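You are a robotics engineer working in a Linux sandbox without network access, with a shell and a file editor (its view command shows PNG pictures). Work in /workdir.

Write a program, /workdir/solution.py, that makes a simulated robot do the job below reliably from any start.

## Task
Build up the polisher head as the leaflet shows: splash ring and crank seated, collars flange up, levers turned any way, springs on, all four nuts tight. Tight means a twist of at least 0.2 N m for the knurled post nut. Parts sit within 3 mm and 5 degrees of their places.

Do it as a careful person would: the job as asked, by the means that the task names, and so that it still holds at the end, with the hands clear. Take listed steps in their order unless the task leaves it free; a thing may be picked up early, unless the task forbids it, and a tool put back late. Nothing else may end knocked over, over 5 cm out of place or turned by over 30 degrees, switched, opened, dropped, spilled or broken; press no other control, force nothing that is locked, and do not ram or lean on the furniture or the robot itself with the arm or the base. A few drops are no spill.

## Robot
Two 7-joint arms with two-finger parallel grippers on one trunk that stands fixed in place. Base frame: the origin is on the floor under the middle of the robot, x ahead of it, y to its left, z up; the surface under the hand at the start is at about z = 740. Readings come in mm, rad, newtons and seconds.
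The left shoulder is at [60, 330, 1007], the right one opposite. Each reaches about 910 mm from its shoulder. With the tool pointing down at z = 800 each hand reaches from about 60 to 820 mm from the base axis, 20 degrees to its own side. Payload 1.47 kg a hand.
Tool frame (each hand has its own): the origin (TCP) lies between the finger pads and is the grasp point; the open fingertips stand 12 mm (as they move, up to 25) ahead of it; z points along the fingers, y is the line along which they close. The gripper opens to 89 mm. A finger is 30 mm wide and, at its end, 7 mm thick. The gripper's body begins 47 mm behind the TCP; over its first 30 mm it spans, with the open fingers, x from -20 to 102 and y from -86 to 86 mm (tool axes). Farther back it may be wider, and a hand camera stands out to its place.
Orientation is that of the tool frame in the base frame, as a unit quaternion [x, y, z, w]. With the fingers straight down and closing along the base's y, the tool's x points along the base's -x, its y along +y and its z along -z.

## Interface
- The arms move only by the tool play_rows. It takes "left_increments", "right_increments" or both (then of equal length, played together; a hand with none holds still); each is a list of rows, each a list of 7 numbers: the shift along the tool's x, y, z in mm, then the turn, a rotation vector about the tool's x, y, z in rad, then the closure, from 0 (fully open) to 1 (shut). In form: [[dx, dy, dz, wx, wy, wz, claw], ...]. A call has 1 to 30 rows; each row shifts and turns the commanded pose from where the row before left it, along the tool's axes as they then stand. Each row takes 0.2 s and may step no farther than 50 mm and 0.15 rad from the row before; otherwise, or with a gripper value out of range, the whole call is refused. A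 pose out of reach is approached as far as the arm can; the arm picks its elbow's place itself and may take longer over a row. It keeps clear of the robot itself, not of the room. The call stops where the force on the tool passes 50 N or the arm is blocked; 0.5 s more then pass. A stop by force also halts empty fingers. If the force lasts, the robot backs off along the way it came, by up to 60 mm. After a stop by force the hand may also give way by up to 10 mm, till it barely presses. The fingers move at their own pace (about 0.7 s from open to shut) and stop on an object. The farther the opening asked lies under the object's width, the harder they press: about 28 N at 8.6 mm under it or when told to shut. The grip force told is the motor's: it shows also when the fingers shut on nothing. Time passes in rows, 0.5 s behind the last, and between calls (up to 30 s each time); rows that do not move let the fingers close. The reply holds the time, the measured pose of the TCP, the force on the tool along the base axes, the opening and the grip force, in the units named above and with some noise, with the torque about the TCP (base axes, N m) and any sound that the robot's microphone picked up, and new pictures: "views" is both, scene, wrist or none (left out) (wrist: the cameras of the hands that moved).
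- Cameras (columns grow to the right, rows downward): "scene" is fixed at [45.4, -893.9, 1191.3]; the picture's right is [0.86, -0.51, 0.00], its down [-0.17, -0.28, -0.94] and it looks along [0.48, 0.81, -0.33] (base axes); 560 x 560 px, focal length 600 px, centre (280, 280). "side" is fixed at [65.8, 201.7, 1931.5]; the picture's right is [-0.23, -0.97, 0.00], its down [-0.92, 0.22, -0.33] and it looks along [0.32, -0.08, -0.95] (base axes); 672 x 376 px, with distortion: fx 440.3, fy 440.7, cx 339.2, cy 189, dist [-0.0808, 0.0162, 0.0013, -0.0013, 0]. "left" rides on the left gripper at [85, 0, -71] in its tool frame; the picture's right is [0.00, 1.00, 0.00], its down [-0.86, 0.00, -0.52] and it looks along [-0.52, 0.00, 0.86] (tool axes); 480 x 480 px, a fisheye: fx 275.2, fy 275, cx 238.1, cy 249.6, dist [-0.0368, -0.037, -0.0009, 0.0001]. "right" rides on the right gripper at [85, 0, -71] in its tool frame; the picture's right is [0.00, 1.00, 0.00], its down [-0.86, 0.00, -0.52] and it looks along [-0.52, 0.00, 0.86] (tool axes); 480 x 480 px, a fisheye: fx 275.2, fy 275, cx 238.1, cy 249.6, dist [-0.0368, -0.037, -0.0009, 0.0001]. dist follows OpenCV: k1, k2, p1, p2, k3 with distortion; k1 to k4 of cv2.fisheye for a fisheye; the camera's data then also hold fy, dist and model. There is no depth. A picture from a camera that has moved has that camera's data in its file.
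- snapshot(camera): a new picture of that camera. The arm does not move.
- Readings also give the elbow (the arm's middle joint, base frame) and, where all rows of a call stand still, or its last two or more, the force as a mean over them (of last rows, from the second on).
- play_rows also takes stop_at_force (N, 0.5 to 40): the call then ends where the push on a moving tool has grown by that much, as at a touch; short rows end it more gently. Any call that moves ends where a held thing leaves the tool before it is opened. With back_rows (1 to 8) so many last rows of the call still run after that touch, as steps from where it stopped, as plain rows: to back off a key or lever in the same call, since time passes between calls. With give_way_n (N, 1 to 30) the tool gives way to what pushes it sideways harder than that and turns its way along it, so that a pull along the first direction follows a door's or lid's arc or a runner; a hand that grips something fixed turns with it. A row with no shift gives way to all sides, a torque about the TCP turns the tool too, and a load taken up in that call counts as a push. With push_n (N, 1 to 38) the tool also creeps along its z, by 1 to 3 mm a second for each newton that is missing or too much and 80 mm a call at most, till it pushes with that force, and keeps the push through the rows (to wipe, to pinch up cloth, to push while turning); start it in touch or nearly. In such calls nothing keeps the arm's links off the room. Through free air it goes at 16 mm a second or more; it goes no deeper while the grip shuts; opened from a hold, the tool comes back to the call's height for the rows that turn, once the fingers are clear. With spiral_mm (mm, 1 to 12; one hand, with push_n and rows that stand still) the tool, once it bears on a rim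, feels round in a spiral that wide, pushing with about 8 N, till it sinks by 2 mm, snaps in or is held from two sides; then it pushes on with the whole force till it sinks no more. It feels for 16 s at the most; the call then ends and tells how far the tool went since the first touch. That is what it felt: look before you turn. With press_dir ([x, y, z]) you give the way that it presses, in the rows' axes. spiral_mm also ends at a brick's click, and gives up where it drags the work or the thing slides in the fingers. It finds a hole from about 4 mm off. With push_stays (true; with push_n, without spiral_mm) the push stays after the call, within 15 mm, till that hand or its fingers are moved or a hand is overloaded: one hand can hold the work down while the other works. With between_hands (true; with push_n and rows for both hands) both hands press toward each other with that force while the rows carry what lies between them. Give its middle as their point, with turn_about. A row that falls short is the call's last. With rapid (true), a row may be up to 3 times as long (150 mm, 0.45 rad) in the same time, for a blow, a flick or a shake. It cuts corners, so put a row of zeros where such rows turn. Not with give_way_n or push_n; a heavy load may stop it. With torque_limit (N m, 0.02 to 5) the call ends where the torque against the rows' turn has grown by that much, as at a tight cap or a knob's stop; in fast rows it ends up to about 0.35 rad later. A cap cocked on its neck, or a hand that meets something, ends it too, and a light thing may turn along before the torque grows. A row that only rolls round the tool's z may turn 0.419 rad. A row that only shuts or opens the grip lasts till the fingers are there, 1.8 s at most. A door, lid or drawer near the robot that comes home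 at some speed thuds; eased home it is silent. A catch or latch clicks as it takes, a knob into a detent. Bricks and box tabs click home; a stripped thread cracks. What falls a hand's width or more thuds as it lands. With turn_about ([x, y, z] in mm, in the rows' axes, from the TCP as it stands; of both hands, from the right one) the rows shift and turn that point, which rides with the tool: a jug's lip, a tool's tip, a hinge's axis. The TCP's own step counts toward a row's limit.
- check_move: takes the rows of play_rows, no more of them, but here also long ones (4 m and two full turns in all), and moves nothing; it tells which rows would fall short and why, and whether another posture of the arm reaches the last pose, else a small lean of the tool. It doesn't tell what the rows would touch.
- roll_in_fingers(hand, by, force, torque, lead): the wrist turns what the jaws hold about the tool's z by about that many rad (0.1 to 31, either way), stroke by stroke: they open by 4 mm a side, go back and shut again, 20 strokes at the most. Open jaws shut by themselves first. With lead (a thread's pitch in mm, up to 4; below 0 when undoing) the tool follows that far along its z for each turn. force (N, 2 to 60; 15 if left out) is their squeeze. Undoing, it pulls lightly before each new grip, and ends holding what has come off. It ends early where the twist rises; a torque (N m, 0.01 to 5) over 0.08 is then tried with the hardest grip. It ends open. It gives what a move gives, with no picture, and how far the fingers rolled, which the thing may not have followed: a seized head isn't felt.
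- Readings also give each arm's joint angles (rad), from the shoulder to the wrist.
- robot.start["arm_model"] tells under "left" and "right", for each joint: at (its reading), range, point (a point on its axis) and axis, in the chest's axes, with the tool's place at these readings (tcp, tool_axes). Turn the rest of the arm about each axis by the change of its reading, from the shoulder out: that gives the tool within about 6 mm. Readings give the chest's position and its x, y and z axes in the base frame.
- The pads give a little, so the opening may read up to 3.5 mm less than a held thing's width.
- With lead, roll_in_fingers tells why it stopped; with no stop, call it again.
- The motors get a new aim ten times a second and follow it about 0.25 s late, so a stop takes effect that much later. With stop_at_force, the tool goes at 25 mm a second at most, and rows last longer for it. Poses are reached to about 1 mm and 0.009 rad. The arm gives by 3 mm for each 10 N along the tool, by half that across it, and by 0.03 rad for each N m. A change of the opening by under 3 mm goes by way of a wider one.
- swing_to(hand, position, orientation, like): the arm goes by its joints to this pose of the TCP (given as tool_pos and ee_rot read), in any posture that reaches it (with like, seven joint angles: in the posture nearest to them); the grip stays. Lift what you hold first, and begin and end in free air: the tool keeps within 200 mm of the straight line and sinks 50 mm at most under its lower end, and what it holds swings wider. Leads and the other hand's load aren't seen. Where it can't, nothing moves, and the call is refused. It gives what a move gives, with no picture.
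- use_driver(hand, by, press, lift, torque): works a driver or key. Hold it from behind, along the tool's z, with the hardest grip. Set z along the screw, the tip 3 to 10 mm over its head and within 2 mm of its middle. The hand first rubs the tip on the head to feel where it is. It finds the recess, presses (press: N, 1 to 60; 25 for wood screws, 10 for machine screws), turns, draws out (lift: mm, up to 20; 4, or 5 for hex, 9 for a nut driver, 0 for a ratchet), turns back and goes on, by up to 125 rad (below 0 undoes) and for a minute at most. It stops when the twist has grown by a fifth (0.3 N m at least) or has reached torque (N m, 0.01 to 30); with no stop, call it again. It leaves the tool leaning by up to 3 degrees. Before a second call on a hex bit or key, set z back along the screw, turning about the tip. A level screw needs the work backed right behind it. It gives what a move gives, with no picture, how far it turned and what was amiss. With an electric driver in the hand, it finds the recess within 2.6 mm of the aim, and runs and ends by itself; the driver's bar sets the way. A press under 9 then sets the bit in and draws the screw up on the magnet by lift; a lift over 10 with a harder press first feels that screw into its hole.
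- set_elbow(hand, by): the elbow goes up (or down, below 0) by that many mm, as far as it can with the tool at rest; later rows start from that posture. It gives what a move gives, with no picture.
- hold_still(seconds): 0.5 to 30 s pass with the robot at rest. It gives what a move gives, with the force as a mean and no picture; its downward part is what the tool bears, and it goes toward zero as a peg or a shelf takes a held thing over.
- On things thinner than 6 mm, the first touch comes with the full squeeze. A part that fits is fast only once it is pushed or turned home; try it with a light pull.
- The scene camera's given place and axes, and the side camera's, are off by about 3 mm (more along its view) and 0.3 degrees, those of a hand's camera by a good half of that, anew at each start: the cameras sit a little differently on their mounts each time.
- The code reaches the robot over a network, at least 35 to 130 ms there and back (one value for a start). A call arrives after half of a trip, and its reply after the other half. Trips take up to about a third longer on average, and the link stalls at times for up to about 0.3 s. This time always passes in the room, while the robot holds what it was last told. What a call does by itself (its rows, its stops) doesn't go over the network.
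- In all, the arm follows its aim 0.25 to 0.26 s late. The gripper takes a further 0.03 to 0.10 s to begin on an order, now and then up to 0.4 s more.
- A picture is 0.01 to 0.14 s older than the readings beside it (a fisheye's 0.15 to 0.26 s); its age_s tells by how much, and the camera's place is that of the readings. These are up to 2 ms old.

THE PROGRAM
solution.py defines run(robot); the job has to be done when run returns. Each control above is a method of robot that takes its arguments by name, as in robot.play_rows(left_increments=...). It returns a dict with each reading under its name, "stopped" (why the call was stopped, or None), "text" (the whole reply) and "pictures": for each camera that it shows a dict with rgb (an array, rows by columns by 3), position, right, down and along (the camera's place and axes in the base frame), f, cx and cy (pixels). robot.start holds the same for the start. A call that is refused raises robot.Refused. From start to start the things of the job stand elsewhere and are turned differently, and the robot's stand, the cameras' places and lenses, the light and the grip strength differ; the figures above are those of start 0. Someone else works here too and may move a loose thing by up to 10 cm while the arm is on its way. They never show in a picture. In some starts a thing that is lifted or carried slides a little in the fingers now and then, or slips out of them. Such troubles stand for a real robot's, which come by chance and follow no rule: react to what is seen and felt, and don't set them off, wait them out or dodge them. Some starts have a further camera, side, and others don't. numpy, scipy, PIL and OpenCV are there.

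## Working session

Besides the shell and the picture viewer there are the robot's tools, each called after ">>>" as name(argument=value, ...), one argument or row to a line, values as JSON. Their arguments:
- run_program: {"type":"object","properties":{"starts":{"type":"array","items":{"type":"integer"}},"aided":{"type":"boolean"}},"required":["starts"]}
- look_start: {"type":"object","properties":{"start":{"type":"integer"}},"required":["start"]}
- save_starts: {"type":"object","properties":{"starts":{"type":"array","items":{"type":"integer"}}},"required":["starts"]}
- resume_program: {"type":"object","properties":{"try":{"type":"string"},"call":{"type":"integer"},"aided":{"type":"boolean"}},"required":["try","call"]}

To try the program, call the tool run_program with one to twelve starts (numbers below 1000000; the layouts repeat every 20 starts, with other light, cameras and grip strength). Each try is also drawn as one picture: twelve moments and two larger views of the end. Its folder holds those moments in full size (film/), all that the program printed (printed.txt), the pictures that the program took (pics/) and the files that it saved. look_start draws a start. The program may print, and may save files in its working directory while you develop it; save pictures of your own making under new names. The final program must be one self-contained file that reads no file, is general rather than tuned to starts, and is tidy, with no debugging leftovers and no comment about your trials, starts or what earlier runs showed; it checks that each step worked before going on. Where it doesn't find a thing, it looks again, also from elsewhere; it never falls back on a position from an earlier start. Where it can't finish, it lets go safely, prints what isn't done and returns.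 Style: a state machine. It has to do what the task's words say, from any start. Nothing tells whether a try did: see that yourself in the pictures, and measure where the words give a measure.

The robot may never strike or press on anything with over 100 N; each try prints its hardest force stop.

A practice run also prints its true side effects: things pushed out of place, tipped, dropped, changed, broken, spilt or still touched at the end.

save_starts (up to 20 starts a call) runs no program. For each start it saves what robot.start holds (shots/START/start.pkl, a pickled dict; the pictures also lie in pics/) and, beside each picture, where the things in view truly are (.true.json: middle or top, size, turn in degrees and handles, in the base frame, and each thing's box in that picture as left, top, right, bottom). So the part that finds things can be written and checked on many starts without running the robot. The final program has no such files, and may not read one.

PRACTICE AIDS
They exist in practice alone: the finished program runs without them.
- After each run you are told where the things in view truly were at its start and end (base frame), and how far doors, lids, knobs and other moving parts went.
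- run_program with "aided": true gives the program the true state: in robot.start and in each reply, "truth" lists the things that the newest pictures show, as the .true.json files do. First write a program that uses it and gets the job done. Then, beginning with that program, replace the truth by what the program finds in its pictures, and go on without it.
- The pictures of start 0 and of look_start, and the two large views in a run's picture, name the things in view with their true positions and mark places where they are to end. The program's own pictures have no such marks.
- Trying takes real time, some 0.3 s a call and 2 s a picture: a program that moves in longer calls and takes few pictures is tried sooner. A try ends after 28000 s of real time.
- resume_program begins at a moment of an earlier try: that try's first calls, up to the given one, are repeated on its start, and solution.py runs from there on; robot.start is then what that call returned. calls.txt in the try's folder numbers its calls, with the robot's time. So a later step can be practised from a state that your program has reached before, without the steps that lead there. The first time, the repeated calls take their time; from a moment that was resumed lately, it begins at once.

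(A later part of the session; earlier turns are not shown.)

>>> run_program(
  starts=[20,21,24,25,26,27,28,29,34,37],
  aided=true,
)

```text
start 20: the program ran to its end; ended at 363 s after 145 calls; force stops 0; side effects: head lever was dropped, not set down; head lever was dropped, not set down; head collar was dropped, not set down; head nut was dropped, not set down; head collar was dropped, not set down; picture: runs/022_start20/film.png
truly, at the start (base frame, mm): splash ring middle [459.0, 384.0, 748.0], turned 77.0 degrees; orbit crank middle [526.0, 575.0, 753.0], turned 32.0 degrees; post collar middle [287.0, 389.0, 755.0], turned -12.0 degrees; loose clamp lever middle [699.0, -215.0, 751.0], turned 150.0 degrees; pressure spring middle [324.0, 149.0, 749.0], turned 165.0 degrees; post collar middle [305.0, 206.0, 755.0], turned -178.0 degrees; loose clamp lever middle [304.0, -58.0, 751.0], turned -82.0 degrees; pressure spring middle [287.0, 58.0, 749.0], turned -119.0 degrees; post collar middle [299.0, 453.0, 755.0], turned 6.0 degrees; loose clamp lever middle [394.0, -275.0, 751.0], turned -95.0 degrees; pressure spring middle [623.0, -148.0, 749.0], turned 5.0 degrees; post collar middle [297.0, 295.0, 755.0], turned -155.0 degrees; loose clamp lever middle [584.0, -432.0, 751.0], turned -35.0 degrees; pressure spring middle [446.0, -139.0, 749.0], turned 173.0 degrees; knurled post nut middle [366.0, -127.0, 748.0], turned 147.0 degrees; knurled post nut middle [484.0, -344.0, 748.0], turned -100.0 degrees
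truly, at the end (base frame, mm): splash ring middle [471.0, 70.0, 794.0], turned 32.0 degrees; orbit crank middle [472.0, 70.0, 805.0], turned -90.0 degrees; post collar middle [566.0, 164.0, 801.0], turned -37.0 degrees; loose clamp lever middle [699.0, -215.0, 751.0], turned 150.0 degrees; pressure spring middle [489.0, 8.0, 799.0], turned 164.0 degrees; post collar middle [300.0, 201.0, 754.0], turned -33.0 degrees; loose clamp lever middle [422.0, 57.0, 801.0], turned -54.0 degrees; pressure spring middle [287.0, 58.0, 749.0], turned -119.0 degrees; post collar middle [457.0, 220.0, 755.0], turned -41.0 degrees; loose clamp lever middle [518.0, -2.0, 802.0], turned -71.0 degrees; pressure spring middle [623.0, -148.0, 749.0], turned 5.0 degrees; post collar middle [297.0, 295.0, 755.0], turned -155.0 degrees; loose clamp lever middle [584.0, -432.0, 751.0], turned -35.0 degrees; pressure spring middle [446.0, -139.0, 749.0], turned 173.0 degrees; knurled post nut middle [463.0, 2.0, 798.0], turned -135.0 degrees; knurled post nut middle [484.0, -344.0, 748.0], turned -100.0 degrees

start 21: the program ran to its end; ended at 382 s after 167 calls; force stops 0; side effects: head crank was dropped, not set down; head lever was dropped, not set down; head lever was dropped, not set down; head collar was dropped, not set down; head nut was dropped, not set down; head collar was dropped, not set down; picture: runs/022_start21/film.png
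truly, at the start (base frame, mm): splash ring middle [590.0, 277.0, 748.0], turned -92.0 degrees; orbit crank middle [418.0, 444.0, 753.0], turned 144.0 degrees; post collar middle [402.0, 341.0, 755.0], turned -157.0 degrees; loose clamp lever middle [691.0, -248.0, 751.0], turned 25.0 degrees; pressure spring middle [369.0, -219.0, 749.0], turned 88.0 degrees; post collar middle [597.0, 475.0, 755.0], turned 34.0 degrees; loose clamp lever middle [352.0, -36.0, 751.0], turned -81.0 degrees; pressure spring middle [354.0, -117.0, 749.0], turned 60.0 degrees; post collar middle [372.0, 219.0, 755.0], turned -5.0 degrees; loose clamp lever middle [486.0, -414.0, 751.0], turned 21.0 degrees; pressure spring middle [681.0, -28.0, 749.0], turned 16.0 degrees; post collar middle [464.0, 267.0, 755.0], turned -85.0 degrees; loose clamp lever middle [498.0, -311.0, 751.0], turned 155.0 degrees; pressure spring middle [453.0, -235.0, 749.0], turned -108.0 degrees; knurled post nut middle [375.0, -411.0, 748.0], turned 61.0 degrees; knurled post nut middle [368.0, 90.0, 748.0], turned -79.0 degrees
truly, at the end (base frame, mm): splash ring middle [523.0, 20.0, 794.0], turned -121.0 degrees; orbit crank middle [441.0, 183.0, 753.0], turned 102.0 degrees; post collar middle [561.0, 196.0, 754.0], turned 157.0 degrees; loose clamp lever middle [507.0, -144.0, 754.0], turned 138.0 degrees; pressure spring middle [369.0, -219.0, 749.0], turned 88.0 degrees; post collar middle [597.0, 475.0, 755.0], turned 34.0 degrees; loose clamp lever middle [352.0, -36.0, 751.0], turned -81.0 degrees; pressure spring middle [354.0, -117.0, 749.0], turned 60.0 degrees; post collar middle [444.0, 132.0, 801.0], turned -4.0 degrees; loose clamp lever middle [486.0, -414.0, 751.0], turned 21.0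 degrees; pressure spring middle [681.0, -28.0, 749.0], turned 16.0 degrees; post collar middle [616.0, 114.0, 801.0], turned -75.0 degrees; loose clamp lever middle [558.0, 8.0, 804.0], turned 166.0 degrees; pressure spring middle [465.0, 52.0, 799.0], turned -91.0 degrees; knurled post nut middle [375.0, -411.0, 748.0], turned 61.0 degrees; knurled post nut middle [368.0, 90.0, 748.0], turned -79.0 degrees

start 24: the program ran to its end; ended at 370 s after 151 calls; force stops 0; side effects: none; picture: runs/022_start24/film.png
truly, at the start (base frame, mm): splash ring middle [699.0, 220.0, 748.0], turned -66.0 degrees; orbit crank middle [640.0, 453.0, 753.0], turned -51.0 degrees; post collar middle [369.0, 19.0, 755.0], turned -98.0 degrees; loose clamp lever middle [675.0, -356.0, 751.0], turned 38.0 degrees; pressure spring middle [415.0, -216.0, 749.0], turned 109.0 degrees; post collar middle [386.0, 128.0, 755.0], turned -103.0 degrees; loose clamp lever middle [647.0, -225.0, 751.0], turned 70.0 degrees; pressure spring middle [392.0, -468.0, 749.0], turned -19.0 degrees; post collar middle [390.0, 335.0, 755.0], turned -2.0 degrees; loose clamp lever middle [594.0, -515.0, 751.0], turned 61.0 degrees; pressure spring middle [684.0, -512.0, 749.0], turned -40.0 degrees; post collar middle [490.0, 210.0, 755.0], turned -27.0 degrees; loose clamp lever middle [385.0, -352.0, 751.0], turned -102.0 degrees; pressure spring middle [494.0, -231.0, 749.0], turned 122.0 degrees; knurled post nut middle [372.0, -220.0, 748.0], turned -174.0 degrees; knurled post nut middle [365.0, -114.0, 748.0], turned -6.0 degrees
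truly, at the end (base frame, mm): splash ring middle [521.0, -30.0, 794.0], turned -21.0 degrees; orbit crank middle [522.0, -30.0, 805.0], turned -91.0 degrees; post collar middle [465.0, -55.0, 804.0], turned -75.0 degrees; loose clamp lever middle [675.0, -356.0, 751.0], turned 38.0 degrees; pressure spring middle [415.0, -216.0, 749.0], turned 109.0 degrees; post collar middle [616.0, 63.0, 801.0], turned -103.0 degrees; loose clamp lever middle [469.0, 12.0, 798.0], turned 41.0 degrees; pressure spring middle [392.0, -468.0, 749.0], turned -19.0 degrees; post collar middle [390.0, 335.0, 755.0], turned -2.0 degrees; loose clamp lever middle [594.0, -515.0, 751.0], turned 61.0 degrees; pressure spring middle [684.0, -512.0, 749.0], turned -40.0 degrees; post collar middle [558.0, 30.0, 809.0], turned -33.0 degrees; loose clamp lever middle [447.0, -22.0, 803.0], turned 162.0 degrees; pressure spring middle [495.0, -82.0, 799.0], turned 123.0 degrees; knurled post nut middle [372.0, -220.0, 748.0], turned -174.0 degrees; knurled post nut middle [365.0, -114.0, 748.0], turned -6.0 degrees

start 25: the program ran to its end; ended at 380 s after 158 calls; force stops 0; side effects: none; picture: runs/022_start25/film.png
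truly, at the start (base frame, mm): splash ring middle [630.0, 217.0, 748.0], turned 162.0 degrees; orbit crank middle [325.0, 469.0, 753.0], turned 155.0 degrees; post collar middle [331.0, 203.0, 755.0], turned -155.0 degrees; loose clamp lever middle [543.0, -259.0, 751.0], turned 170.0 degrees; pressure spring middle [596.0, 71.0, 749.0], turned 80.0 degrees; post collar middle [243.0, 179.0, 755.0], turned 54.0 degrees; loose clamp lever middle [558.0, -341.0, 751.0], turned 60.0 degrees; pressure spring middle [607.0, -164.0, 749.0], turned -78.0 degrees; post collar middle [370.0, 342.0, 755.0], turned -153.0 degrees; loose clamp lever middle [237.0, -401.0, 751.0], turned -93.0 degrees; pressure spring middle [343.0, -233.0, 749.0], turned 148.0 degrees; post collar middle [346.0, 130.0, 755.0], turned -88.0 degrees; loose clamp lever middle [362.0, -397.0, 751.0], turned -152.0 degrees; pressure spring middle [344.0, -462.0, 749.0], turned 57.0 degrees; knurled post nut middle [269.0, 111.0, 748.0], turned -122.0 degrees; knurled post nut middle [249.0, 20.0, 748.0], turned 111.0 degrees
truly, at the end (base frame, mm): splash ring middle [423.0, -31.0, 794.0], turned 115.0 degrees; orbit crank middle [460.0, -20.0, 805.0], turned 88.0 degrees; post collar middle [348.0, 131.0, 755.0], turned -166.0 degrees; loose clamp lever middle [356.0, -99.0, 810.0], turned -159.0 degrees; pressure spring middle [596.0, 71.0, 749.0], turned 80.0 degrees; post collar middle [243.0, 179.0, 755.0], turned 54.0 degrees; loose clamp lever middle [487.0, 3.0, 811.0], turned 135.0 degrees; pressure spring middle [425.0, -72.0, 801.0], turned 35.0 degrees; post collar middle [516.0, 63.0, 801.0], turned 176.0 degrees; loose clamp lever middle [237.0, -401.0, 751.0], turned -93.0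 degrees; pressure spring middle [343.0, -233.0, 749.0], turned 148.0 degrees; post collar middle [375.0, -3.0, 805.0], turned -115.0 degrees; loose clamp lever middle [362.0, -397.0, 751.0], turned -152.0 degrees; pressure spring middle [344.0, -462.0, 749.0], turned 57.0 degrees; knurled post nut middle [269.0, 111.0, 748.0], turned -122.0 degrees; knurled post nut middle [249.0, 20.0, 748.0], turned 111.0 degrees

start 26: the program ran to its end; ended at 331 s after 150 calls; force stops 0; side effects: none; picture: runs/022_start26/film.png
truly, at the start (base frame, mm): splash ring middle [549.0, 475.0, 748.0], turned 91.0 degrees; orbit crank middle [350.0, 627.0, 753.0], turned -167.0 degrees; post collar middle [267.0, 479.0, 755.0], turned -72.0 degrees; loose clamp lever middle [259.0, 43.0, 751.0], turned -74.0 degrees; pressure spring middle [239.0, -27.0, 749.0], turned 167.0 degrees; post collar middle [545.0, 681.0, 755.0], turned 7.0 degrees; loose clamp lever middle [494.0, -32.0, 764.0], turned -2.0 degrees; pressure spring middle [375.0, -111.0, 749.0], turned 138.0 degrees; post collar middle [414.0, 519.0, 755.0], turned 0.0 degrees; loose clamp lever middle [464.0, -271.0, 751.0], turned 80.0 degrees; pressure spring middle [414.0, 71.0, 749.0], turned 4.0 degrees; post collar middle [490.0, 616.0, 755.0], turned -124.0 degrees; loose clamp lever middle [573.0, -268.0, 751.0], turned 143.0 degrees; pressure spring middle [250.0, -102.0, 749.0], turned -107.0 degrees; knurled post nut middle [608.0, 197.0, 748.0], turned 101.0 degrees; knurled post nut middle [336.0, 51.0, 748.0], turned 55.0 degrees
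truly, at the end (base frame, mm): splash ring middle [423.0, 220.0, 794.0], turned 60.0 degrees; orbit crank middle [422.0, 220.0, 805.0], turned -93.0 degrees; post collar middle [408.0, 165.0, 805.0], turned -15.0 degrees; loose clamp lever middle [470.0, 166.0, 807.0], turned -46.0 degrees; pressure spring middle [239.0, -27.0, 749.0], turned 167.0 degrees; post collar middle [545.0, 681.0, 755.0], turned 7.0 degrees; loose clamp lever middle [487.0, 251.0, 805.0], turned 54.0 degrees; pressure spring middle [375.0, -111.0, 749.0], turned 138.0 degrees; post collar middle [516.0, 314.0, 801.0], turned -24.0 degrees; loose clamp lever middle [464.0, -271.0, 751.0], turned 80.0 degrees; pressure spring middle [414.0, 74.0, 749.0], turned 19.0 degrees; post collar middle [425.0, 278.0, 805.0], turned 176.0 degrees; loose clamp lever middle [573.0, -268.0, 751.0], turned 143.0 degrees; pressure spring middle [250.0, -102.0, 749.0], turned -107.0 degrees; knurled post nut middle [505.0, 246.0, 813.0], turned 88.0 degrees; knurled post nut middle [336.0, 51.0, 748.0], turned 55.0 degrees

start 27: the program ran to its end; ended at 371 s after 149 calls; force stops 0; side effects: none; picture: runs/022_start27/film.png
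truly, at the start (base frame, mm): splash ring middle [558.0, 240.0, 748.0], turned -8.0 degrees; orbit crank middle [537.0, 402.0, 753.0], turned -112.0 degrees; post collar middle [354.0, 277.0, 755.0], turned 129.0 degrees; loose clamp lever middle [334.0, -284.0, 751.0], turned 136.0 degrees; pressure spring middle [268.0, -284.0, 749.0], turned -100.0 degrees; post collar middle [270.0, 286.0, 755.0], turned -88.0 degrees; loose clamp lever middle [347.0, -513.0, 751.0], turned 75.0 degrees; pressure spring middle [277.0, -82.0, 749.0], turned 176.0 degrees; post collar middle [286.0, 353.0, 755.0], turned 138.0 degrees; loose clamp lever middle [521.0, -263.0, 757.0], turned 3.0 degrees; pressure spring middle [599.0, -273.0, 749.0], turned 141.0 degrees; post collar middle [246.0, 464.0, 755.0], turned 67.0 degrees; loose clamp lever middle [574.0, -405.0, 751.0], turned 147.0 degrees; pressure spring middle [386.0, -182.0, 749.0], turned -29.0 degrees; knurled post nut middle [245.0, -217.0, 748.0], turned 98.0 degrees; knurled post nut middle [332.0, -180.0, 748.0], turned -122.0 degrees
truly, at the end (base frame, mm): splash ring middle [422.0, -30.0, 794.0], turned -53.0 degrees; orbit crank middle [422.0, -30.0, 805.0], turned -88.0 degrees; post collar middle [394.0, -73.0, 805.0], turned 110.0 degrees; loose clamp lever middle [334.0, -284.0, 751.0], turned 136.0 degrees; pressure spring middle [268.0, -284.0, 749.0], turned -100.0 degrees; post collar middle [270.0, 286.0, 755.0], turned -88.0 degrees; loose clamp lever middle [347.0, -513.0, 751.0], turned 75.0 degrees; pressure spring middle [277.0, -82.0, 749.0], turned 176.0 degrees; post collar middle [516.0, 64.0, 801.0], turned 116.0 degrees; loose clamp lever middle [376.0, -121.0, 803.0], turned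 110.0 degrees; pressure spring middle [416.0, -102.0, 800.0], turned 164.0 degrees; post collar middle [429.0, -9.0, 822.0], turned -15.0 degrees; loose clamp lever middle [544.0, -235.0, 751.0], turned 119.0 degrees; pressure spring middle [386.0, -182.0, 749.0], turned -29.0 degrees; knurled post nut middle [245.0, -217.0, 748.0], turned 98.0 degrees; knurled post nut middle [332.0, -180.0, 748.0], turned -122.0 degrees

start 28: the program ran to its end; ended at 337 s after 140 calls; force stops 0; side effects: none; picture: runs/022_start28/film.png
truly, at the start (base frame, mm): splash ring middle [629.0, 299.0, 748.0], turned 108.0 degrees; orbit crank middle [429.0, 523.0, 753.0], turned -72.0 degrees; post collar middle [335.0, 307.0, 755.0], turned 89.0 degrees; loose clamp lever middle [621.0, -228.0, 751.0], turned -174.0 degrees; pressure spring middle [379.0, -147.0, 749.0], turned -2.0 degrees; post collar middle [356.0, 432.0, 755.0], turned -105.0 degrees; loose clamp lever middle [650.0, -393.0, 751.0], turned 105.0 degrees; pressure spring middle [293.0, -148.0, 749.0], turned 68.0 degrees; post collar middle [393.0, 264.0, 755.0], turned 7.0 degrees; loose clamp lever middle [624.0, -300.0, 751.0], turned 4.0 degrees; pressure spring middle [264.0, -81.0, 749.0], turned -64.0 degrees; post collar middle [466.0, 407.0, 755.0], turned -70.0 degrees; loose clamp lever middle [486.0, -160.0, 751.0], turned -98.0 degrees; pressure spring middle [465.0, -488.0, 749.0], turned 12.0 degrees; knurled post nut middle [318.0, -32.0, 748.0], turned 42.0 degrees; knurled post nut middle [449.0, -330.0, 748.0], turned -141.0 degrees
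truly, at the end (base frame, mm): splash ring middle [471.0, 20.0, 794.0], turned 77.0 degrees; orbit crank middle [354.0, 212.0, 753.0], turned 113.0 degrees; post collar middle [566.0, 114.0, 801.0], turned 74.0 degrees; loose clamp lever middle [469.0, -103.0, 754.0], turned -176.0 degrees; pressure spring middle [379.0, -147.0, 749.0], turned -2.0 degrees; post collar middle [527.0, 174.0, 755.0], turned -154.0 degrees; loose clamp lever middle [650.0, -393.0, 751.0], turned 105.0 degrees; pressure spring middle [293.0, -148.0, 749.0], turned 68.0 degrees; post collar middle [393.0, 264.0, 755.0], turned 7.0 degrees; loose clamp lever middle [440.0, 62.0, 804.0], turned 78.0 degrees; pressure spring middle [264.0, -81.0, 749.0], turned -64.0 degrees; post collar middle [480.0, 67.0, 805.0], turned -150.0 degrees; loose clamp lever middle [476.0, -158.0, 751.0], turned -119.0 degrees; pressure spring middle [457.0, -125.0, 749.0], turned 11.0 degrees; knurled post nut middle [318.0, -32.0, 748.0], turned 42.0 degrees; knurled post nut middle [449.0, -330.0, 748.0], turned -141.0 degrees

start 29: the program ran to its end; ended at 337 s after 142 calls; force stops 0; side effects: none; picture: runs/022_start29/film.png
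truly, at the start (base frame, mm): splash ring middle [573.0, 252.0, 748.0], turned -80.0 degrees; orbit crank middle [417.0, 427.0, 753.0], turned -29.0 degrees; post collar middle [420.0, -202.0, 755.0], turned -47.0 degrees; loose clamp lever middle [466.0, -336.0, 751.0], turned 45.0 degrees; pressure spring middle [340.0, -288.0, 749.0], turned -98.0 degrees; post collar middle [290.0, -48.0, 755.0], turned -92.0 degrees; loose clamp lever middle [420.0, -471.0, 751.0], turned 122.0 degrees; pressure spring middle [696.0, -317.0, 749.0], turned -35.0 degrees; post collar middle [333.0, 407.0, 755.0], turned 60.0 degrees; loose clamp lever middle [737.0, -442.0, 751.0], turned -115.0 degrees; pressure spring middle [304.0, -430.0, 749.0], turned -41.0 degrees; post collar middle [368.0, 188.0, 755.0], turned -128.0 degrees; loose clamp lever middle [652.0, -437.0, 751.0], turned 85.0 degrees; pressure spring middle [359.0, -213.0, 749.0], turned 100.0 degrees; knurled post nut middle [666.0, -152.0, 748.0], turned -154.0 degrees; knurled post nut middle [417.0, -570.0, 748.0], turned 27.0 degrees
truly, at the end (base frame, mm): splash ring middle [472.0, -31.0, 794.0], turned -126.0 degrees; orbit crank middle [472.0, -30.0, 805.0], turned -90.0 degrees; post collar middle [373.0, -182.0, 755.0], turned -28.0 degrees; loose clamp lever middle [460.0, -24.0, 817.0], turned 76.0 degrees; pressure spring middle [340.0, -288.0, 749.0], turned -98.0 degrees; post collar middle [339.0, -8.0, 754.0], turned -2.0 degrees; loose clamp lever middle [415.0, 23.0, 808.0], turned -176.0 degrees; pressure spring middle [696.0, -317.0, 749.0], turned -35.0 degrees; post collar middle [566.0, -124.0, 801.0], turned 1.0 degrees; loose clamp lever middle [737.0, -442.0, 751.0],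 turned -115.0 degrees; pressure spring middle [501.0, -86.0, 799.0], turned 20.0 degrees; post collar middle [368.0, 188.0, 755.0], turned -128.0 degrees; loose clamp lever middle [652.0, -437.0, 751.0], turned 85.0 degrees; pressure spring middle [359.0, -213.0, 749.0], turned 100.0 degrees; knurled post nut middle [630.0, -95.0, 748.0], turned -97.0 degrees; knurled post nut middle [417.0, -570.0, 748.0], turned 27.0 degrees

start 34: the program ran to its end; ended at 376 s after 159 calls; force stops 0; side effects: none; picture: runs/022_start34/film.png
truly, at the start (base frame, mm): splash ring middle [555.0, 313.0, 748.0], turned -96.0 degrees; orbit crank middle [669.0, 488.0, 753.0], turned -112.0 degrees; post collar middle [367.0, 229.0, 755.0], turned -13.0 degrees; loose clamp lever middle [656.0, -98.0, 751.0], turned -23.0 degrees; pressure spring middle [332.0, 32.0, 749.0], turned -68.0 degrees; post collar middle [393.0, 469.0, 755.0], turned 132.0 degrees; loose clamp lever middle [478.0, -116.0, 751.0], turned -173.0 degrees; pressure spring middle [367.0, -110.0, 749.0], turned 20.0 degrees; post collar middle [480.0, 496.0, 755.0], turned -145.0 degrees; loose clamp lever middle [699.0, -193.0, 751.0], turned 113.0 degrees; pressure spring middle [454.0, -345.0, 749.0], turned -115.0 degrees; post collar middle [552.0, 608.0, 755.0], turned -97.0 degrees; loose clamp lever middle [673.0, -355.0, 751.0], turned -149.0 degrees; pressure spring middle [416.0, -213.0, 749.0], turned -44.0 degrees; knurled post nut middle [347.0, -56.0, 748.0], turned -16.0 degrees; knurled post nut middle [351.0, 112.0, 748.0], turned 16.0 degrees
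truly, at the end (base frame, mm): splash ring middle [522.0, 69.0, 794.0], turned -123.0 degrees; orbit crank middle [522.0, 70.0, 805.0], turned -90.0 degrees; post collar middle [367.0, 229.0, 755.0], turned -13.0 degrees; loose clamp lever middle [514.0, -125.0, 753.0], turned -152.0 degrees; pressure spring middle [530.0, 13.0, 800.0], turned 6.0 degrees; post collar middle [616.0, 164.0, 801.0], turned 89.0 degrees; loose clamp lever middle [484.0, 43.0, 813.0], turned -149.0 degrees; pressure spring middle [367.0, -110.0, 749.0], turned 20.0 degrees; post collar middle [477.0, 124.0, 809.0], turned 159.0 degrees; loose clamp lever middle [699.0, -193.0, 751.0], turned 113.0 degrees; pressure spring middle [454.0, -345.0, 749.0], turned -115.0 degrees; post collar middle [472.0, 92.0, 805.0], turned -138.0 degrees; loose clamp lever middle [673.0, -355.0, 751.0], turned -149.0 degrees; pressure spring middle [416.0, -213.0, 749.0], turned -44.0 degrees; knurled post nut middle [347.0, -56.0, 748.0], turned -16.0 degrees; knurled post nut middle [424.0, 120.0, 794.0], turned 4.0 degrees

start 37: the program ran to its end; ended at 391 s after 156 calls; force stops 0; side effects: none; picture: runs/022_start37/film.png
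truly, at the start (base frame, mm): splash ring middle [513.0, 338.0, 748.0], turned -16.0 degrees; orbit crank middle [278.0, 562.0, 753.0], turned 63.0 degrees; post collar middle [347.0, 386.0, 755.0], turned 120.0 degrees; loose clamp lever middle [583.0, -215.0, 751.0], turned 100.0 degrees; pressure spring middle [594.0, -93.0, 749.0], turned -70.0 degrees; post collar middle [293.0, 287.0, 755.0], turned -39.0 degrees; loose clamp lever middle [670.0, -263.0, 751.0], turned 68.0 degrees; pressure spring middle [430.0, -226.0, 749.0], turned 55.0 degrees; post collar middle [254.0, 429.0, 755.0], turned -176.0 degrees; loose clamp lever middle [397.0, -310.0, 751.0], turned -91.0 degrees; pressure spring middle [295.0, -76.0, 749.0], turned -47.0 degrees; post collar middle [256.0, 213.0, 755.0], turned -123.0 degrees; loose clamp lever middle [344.0, -397.0, 751.0], turned -87.0 degrees; pressure spring middle [350.0, -201.0, 749.0], turned -88.0 degrees; knurled post nut middle [417.0, -163.0, 748.0], turned -75.0 degrees; knurled post nut middle [427.0, -104.0, 748.0], turned 28.0 degrees
truly, at the end (base frame, mm): splash ring middle [422.0, 69.0, 794.0], turned -46.0 degrees; orbit crank middle [422.0, 70.0, 805.0], turned -92.0 degrees; post collar middle [516.0, 164.0, 801.0], turned 89.0 degrees; loose clamp lever middle [426.0, 27.0, 805.0], turned 158.0 degrees; pressure spring middle [482.0, 108.0, 799.0], turned -13.0 degrees; post collar middle [293.0, 287.0, 755.0], turned -39.0 degrees; loose clamp lever middle [670.0, -263.0, 751.0], turned 68.0 degrees; pressure spring middle [430.0, -226.0, 749.0], turned 55.0 degrees; post collar middle [486.0, 76.0, 805.0], turned 137.0 degrees; loose clamp lever middle [394.0, -11.0, 802.0], turned -79.0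 degrees; pressure spring middle [295.0, -76.0, 749.0], turned -47.0 degrees; post collar middle [279.0, 201.0, 755.0], turned -131.0 degrees; loose clamp lever middle [344.0, -397.0, 751.0], turned -87.0 degrees; pressure spring middle [350.0, -201.0, 749.0], turned -88.0 degrees; knurled post nut middle [417.0, -163.0, 748.0], turned -75.0 degrees; knurled post nut middle [427.0, -104.0, 748.0], turned 28.0 degrees
```

```bash
cd /workdir; ls; ls src dev; wc -l src/*.py; ls runs 2>/dev/null | tail -5
```

```text
dev
main.py
pics
runs
shots
solution.py
src
start0
view
dev:
__pycache__
ba.py
build.sh
cam.py
e0.pkl
e1.py
e2.py
ed.py
hooks.py
jj.py
ld.py
mv.py
off.py
pl.py
st.sh
sum.sh
t1.py
t10.py
t11.py
t12.py
t13.py
t14.py
t15.py
t16.py
t17.py
t18.py
t19.py
t2.py
t20.py
t21.py
t22.py
t23.py
t24.py
t25.py
t26.py
t3.py
t4.py
t5.py
t6.py
t7.py
t8.py
t9.py
tr.sh
vi.py
x1.py
x2.py
x3.py
x4.py

src:
a_base.py
b_view.py
c_fixtures.py
d_parts.py
e_bench.py
f_arm.py
g_plan.py
h_job.py
  142 src/a_base.py
  163 src/b_view.py
  119 src/c_fixtures.py
  324 src/d_parts.py
  208 src/e_bench.py
  207 src/f_arm.py
  249 src/g_plan.py
  507 src/h_job.py
 1919 total
022_start27
022_start28
022_start29
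022_start34
022_start37
```

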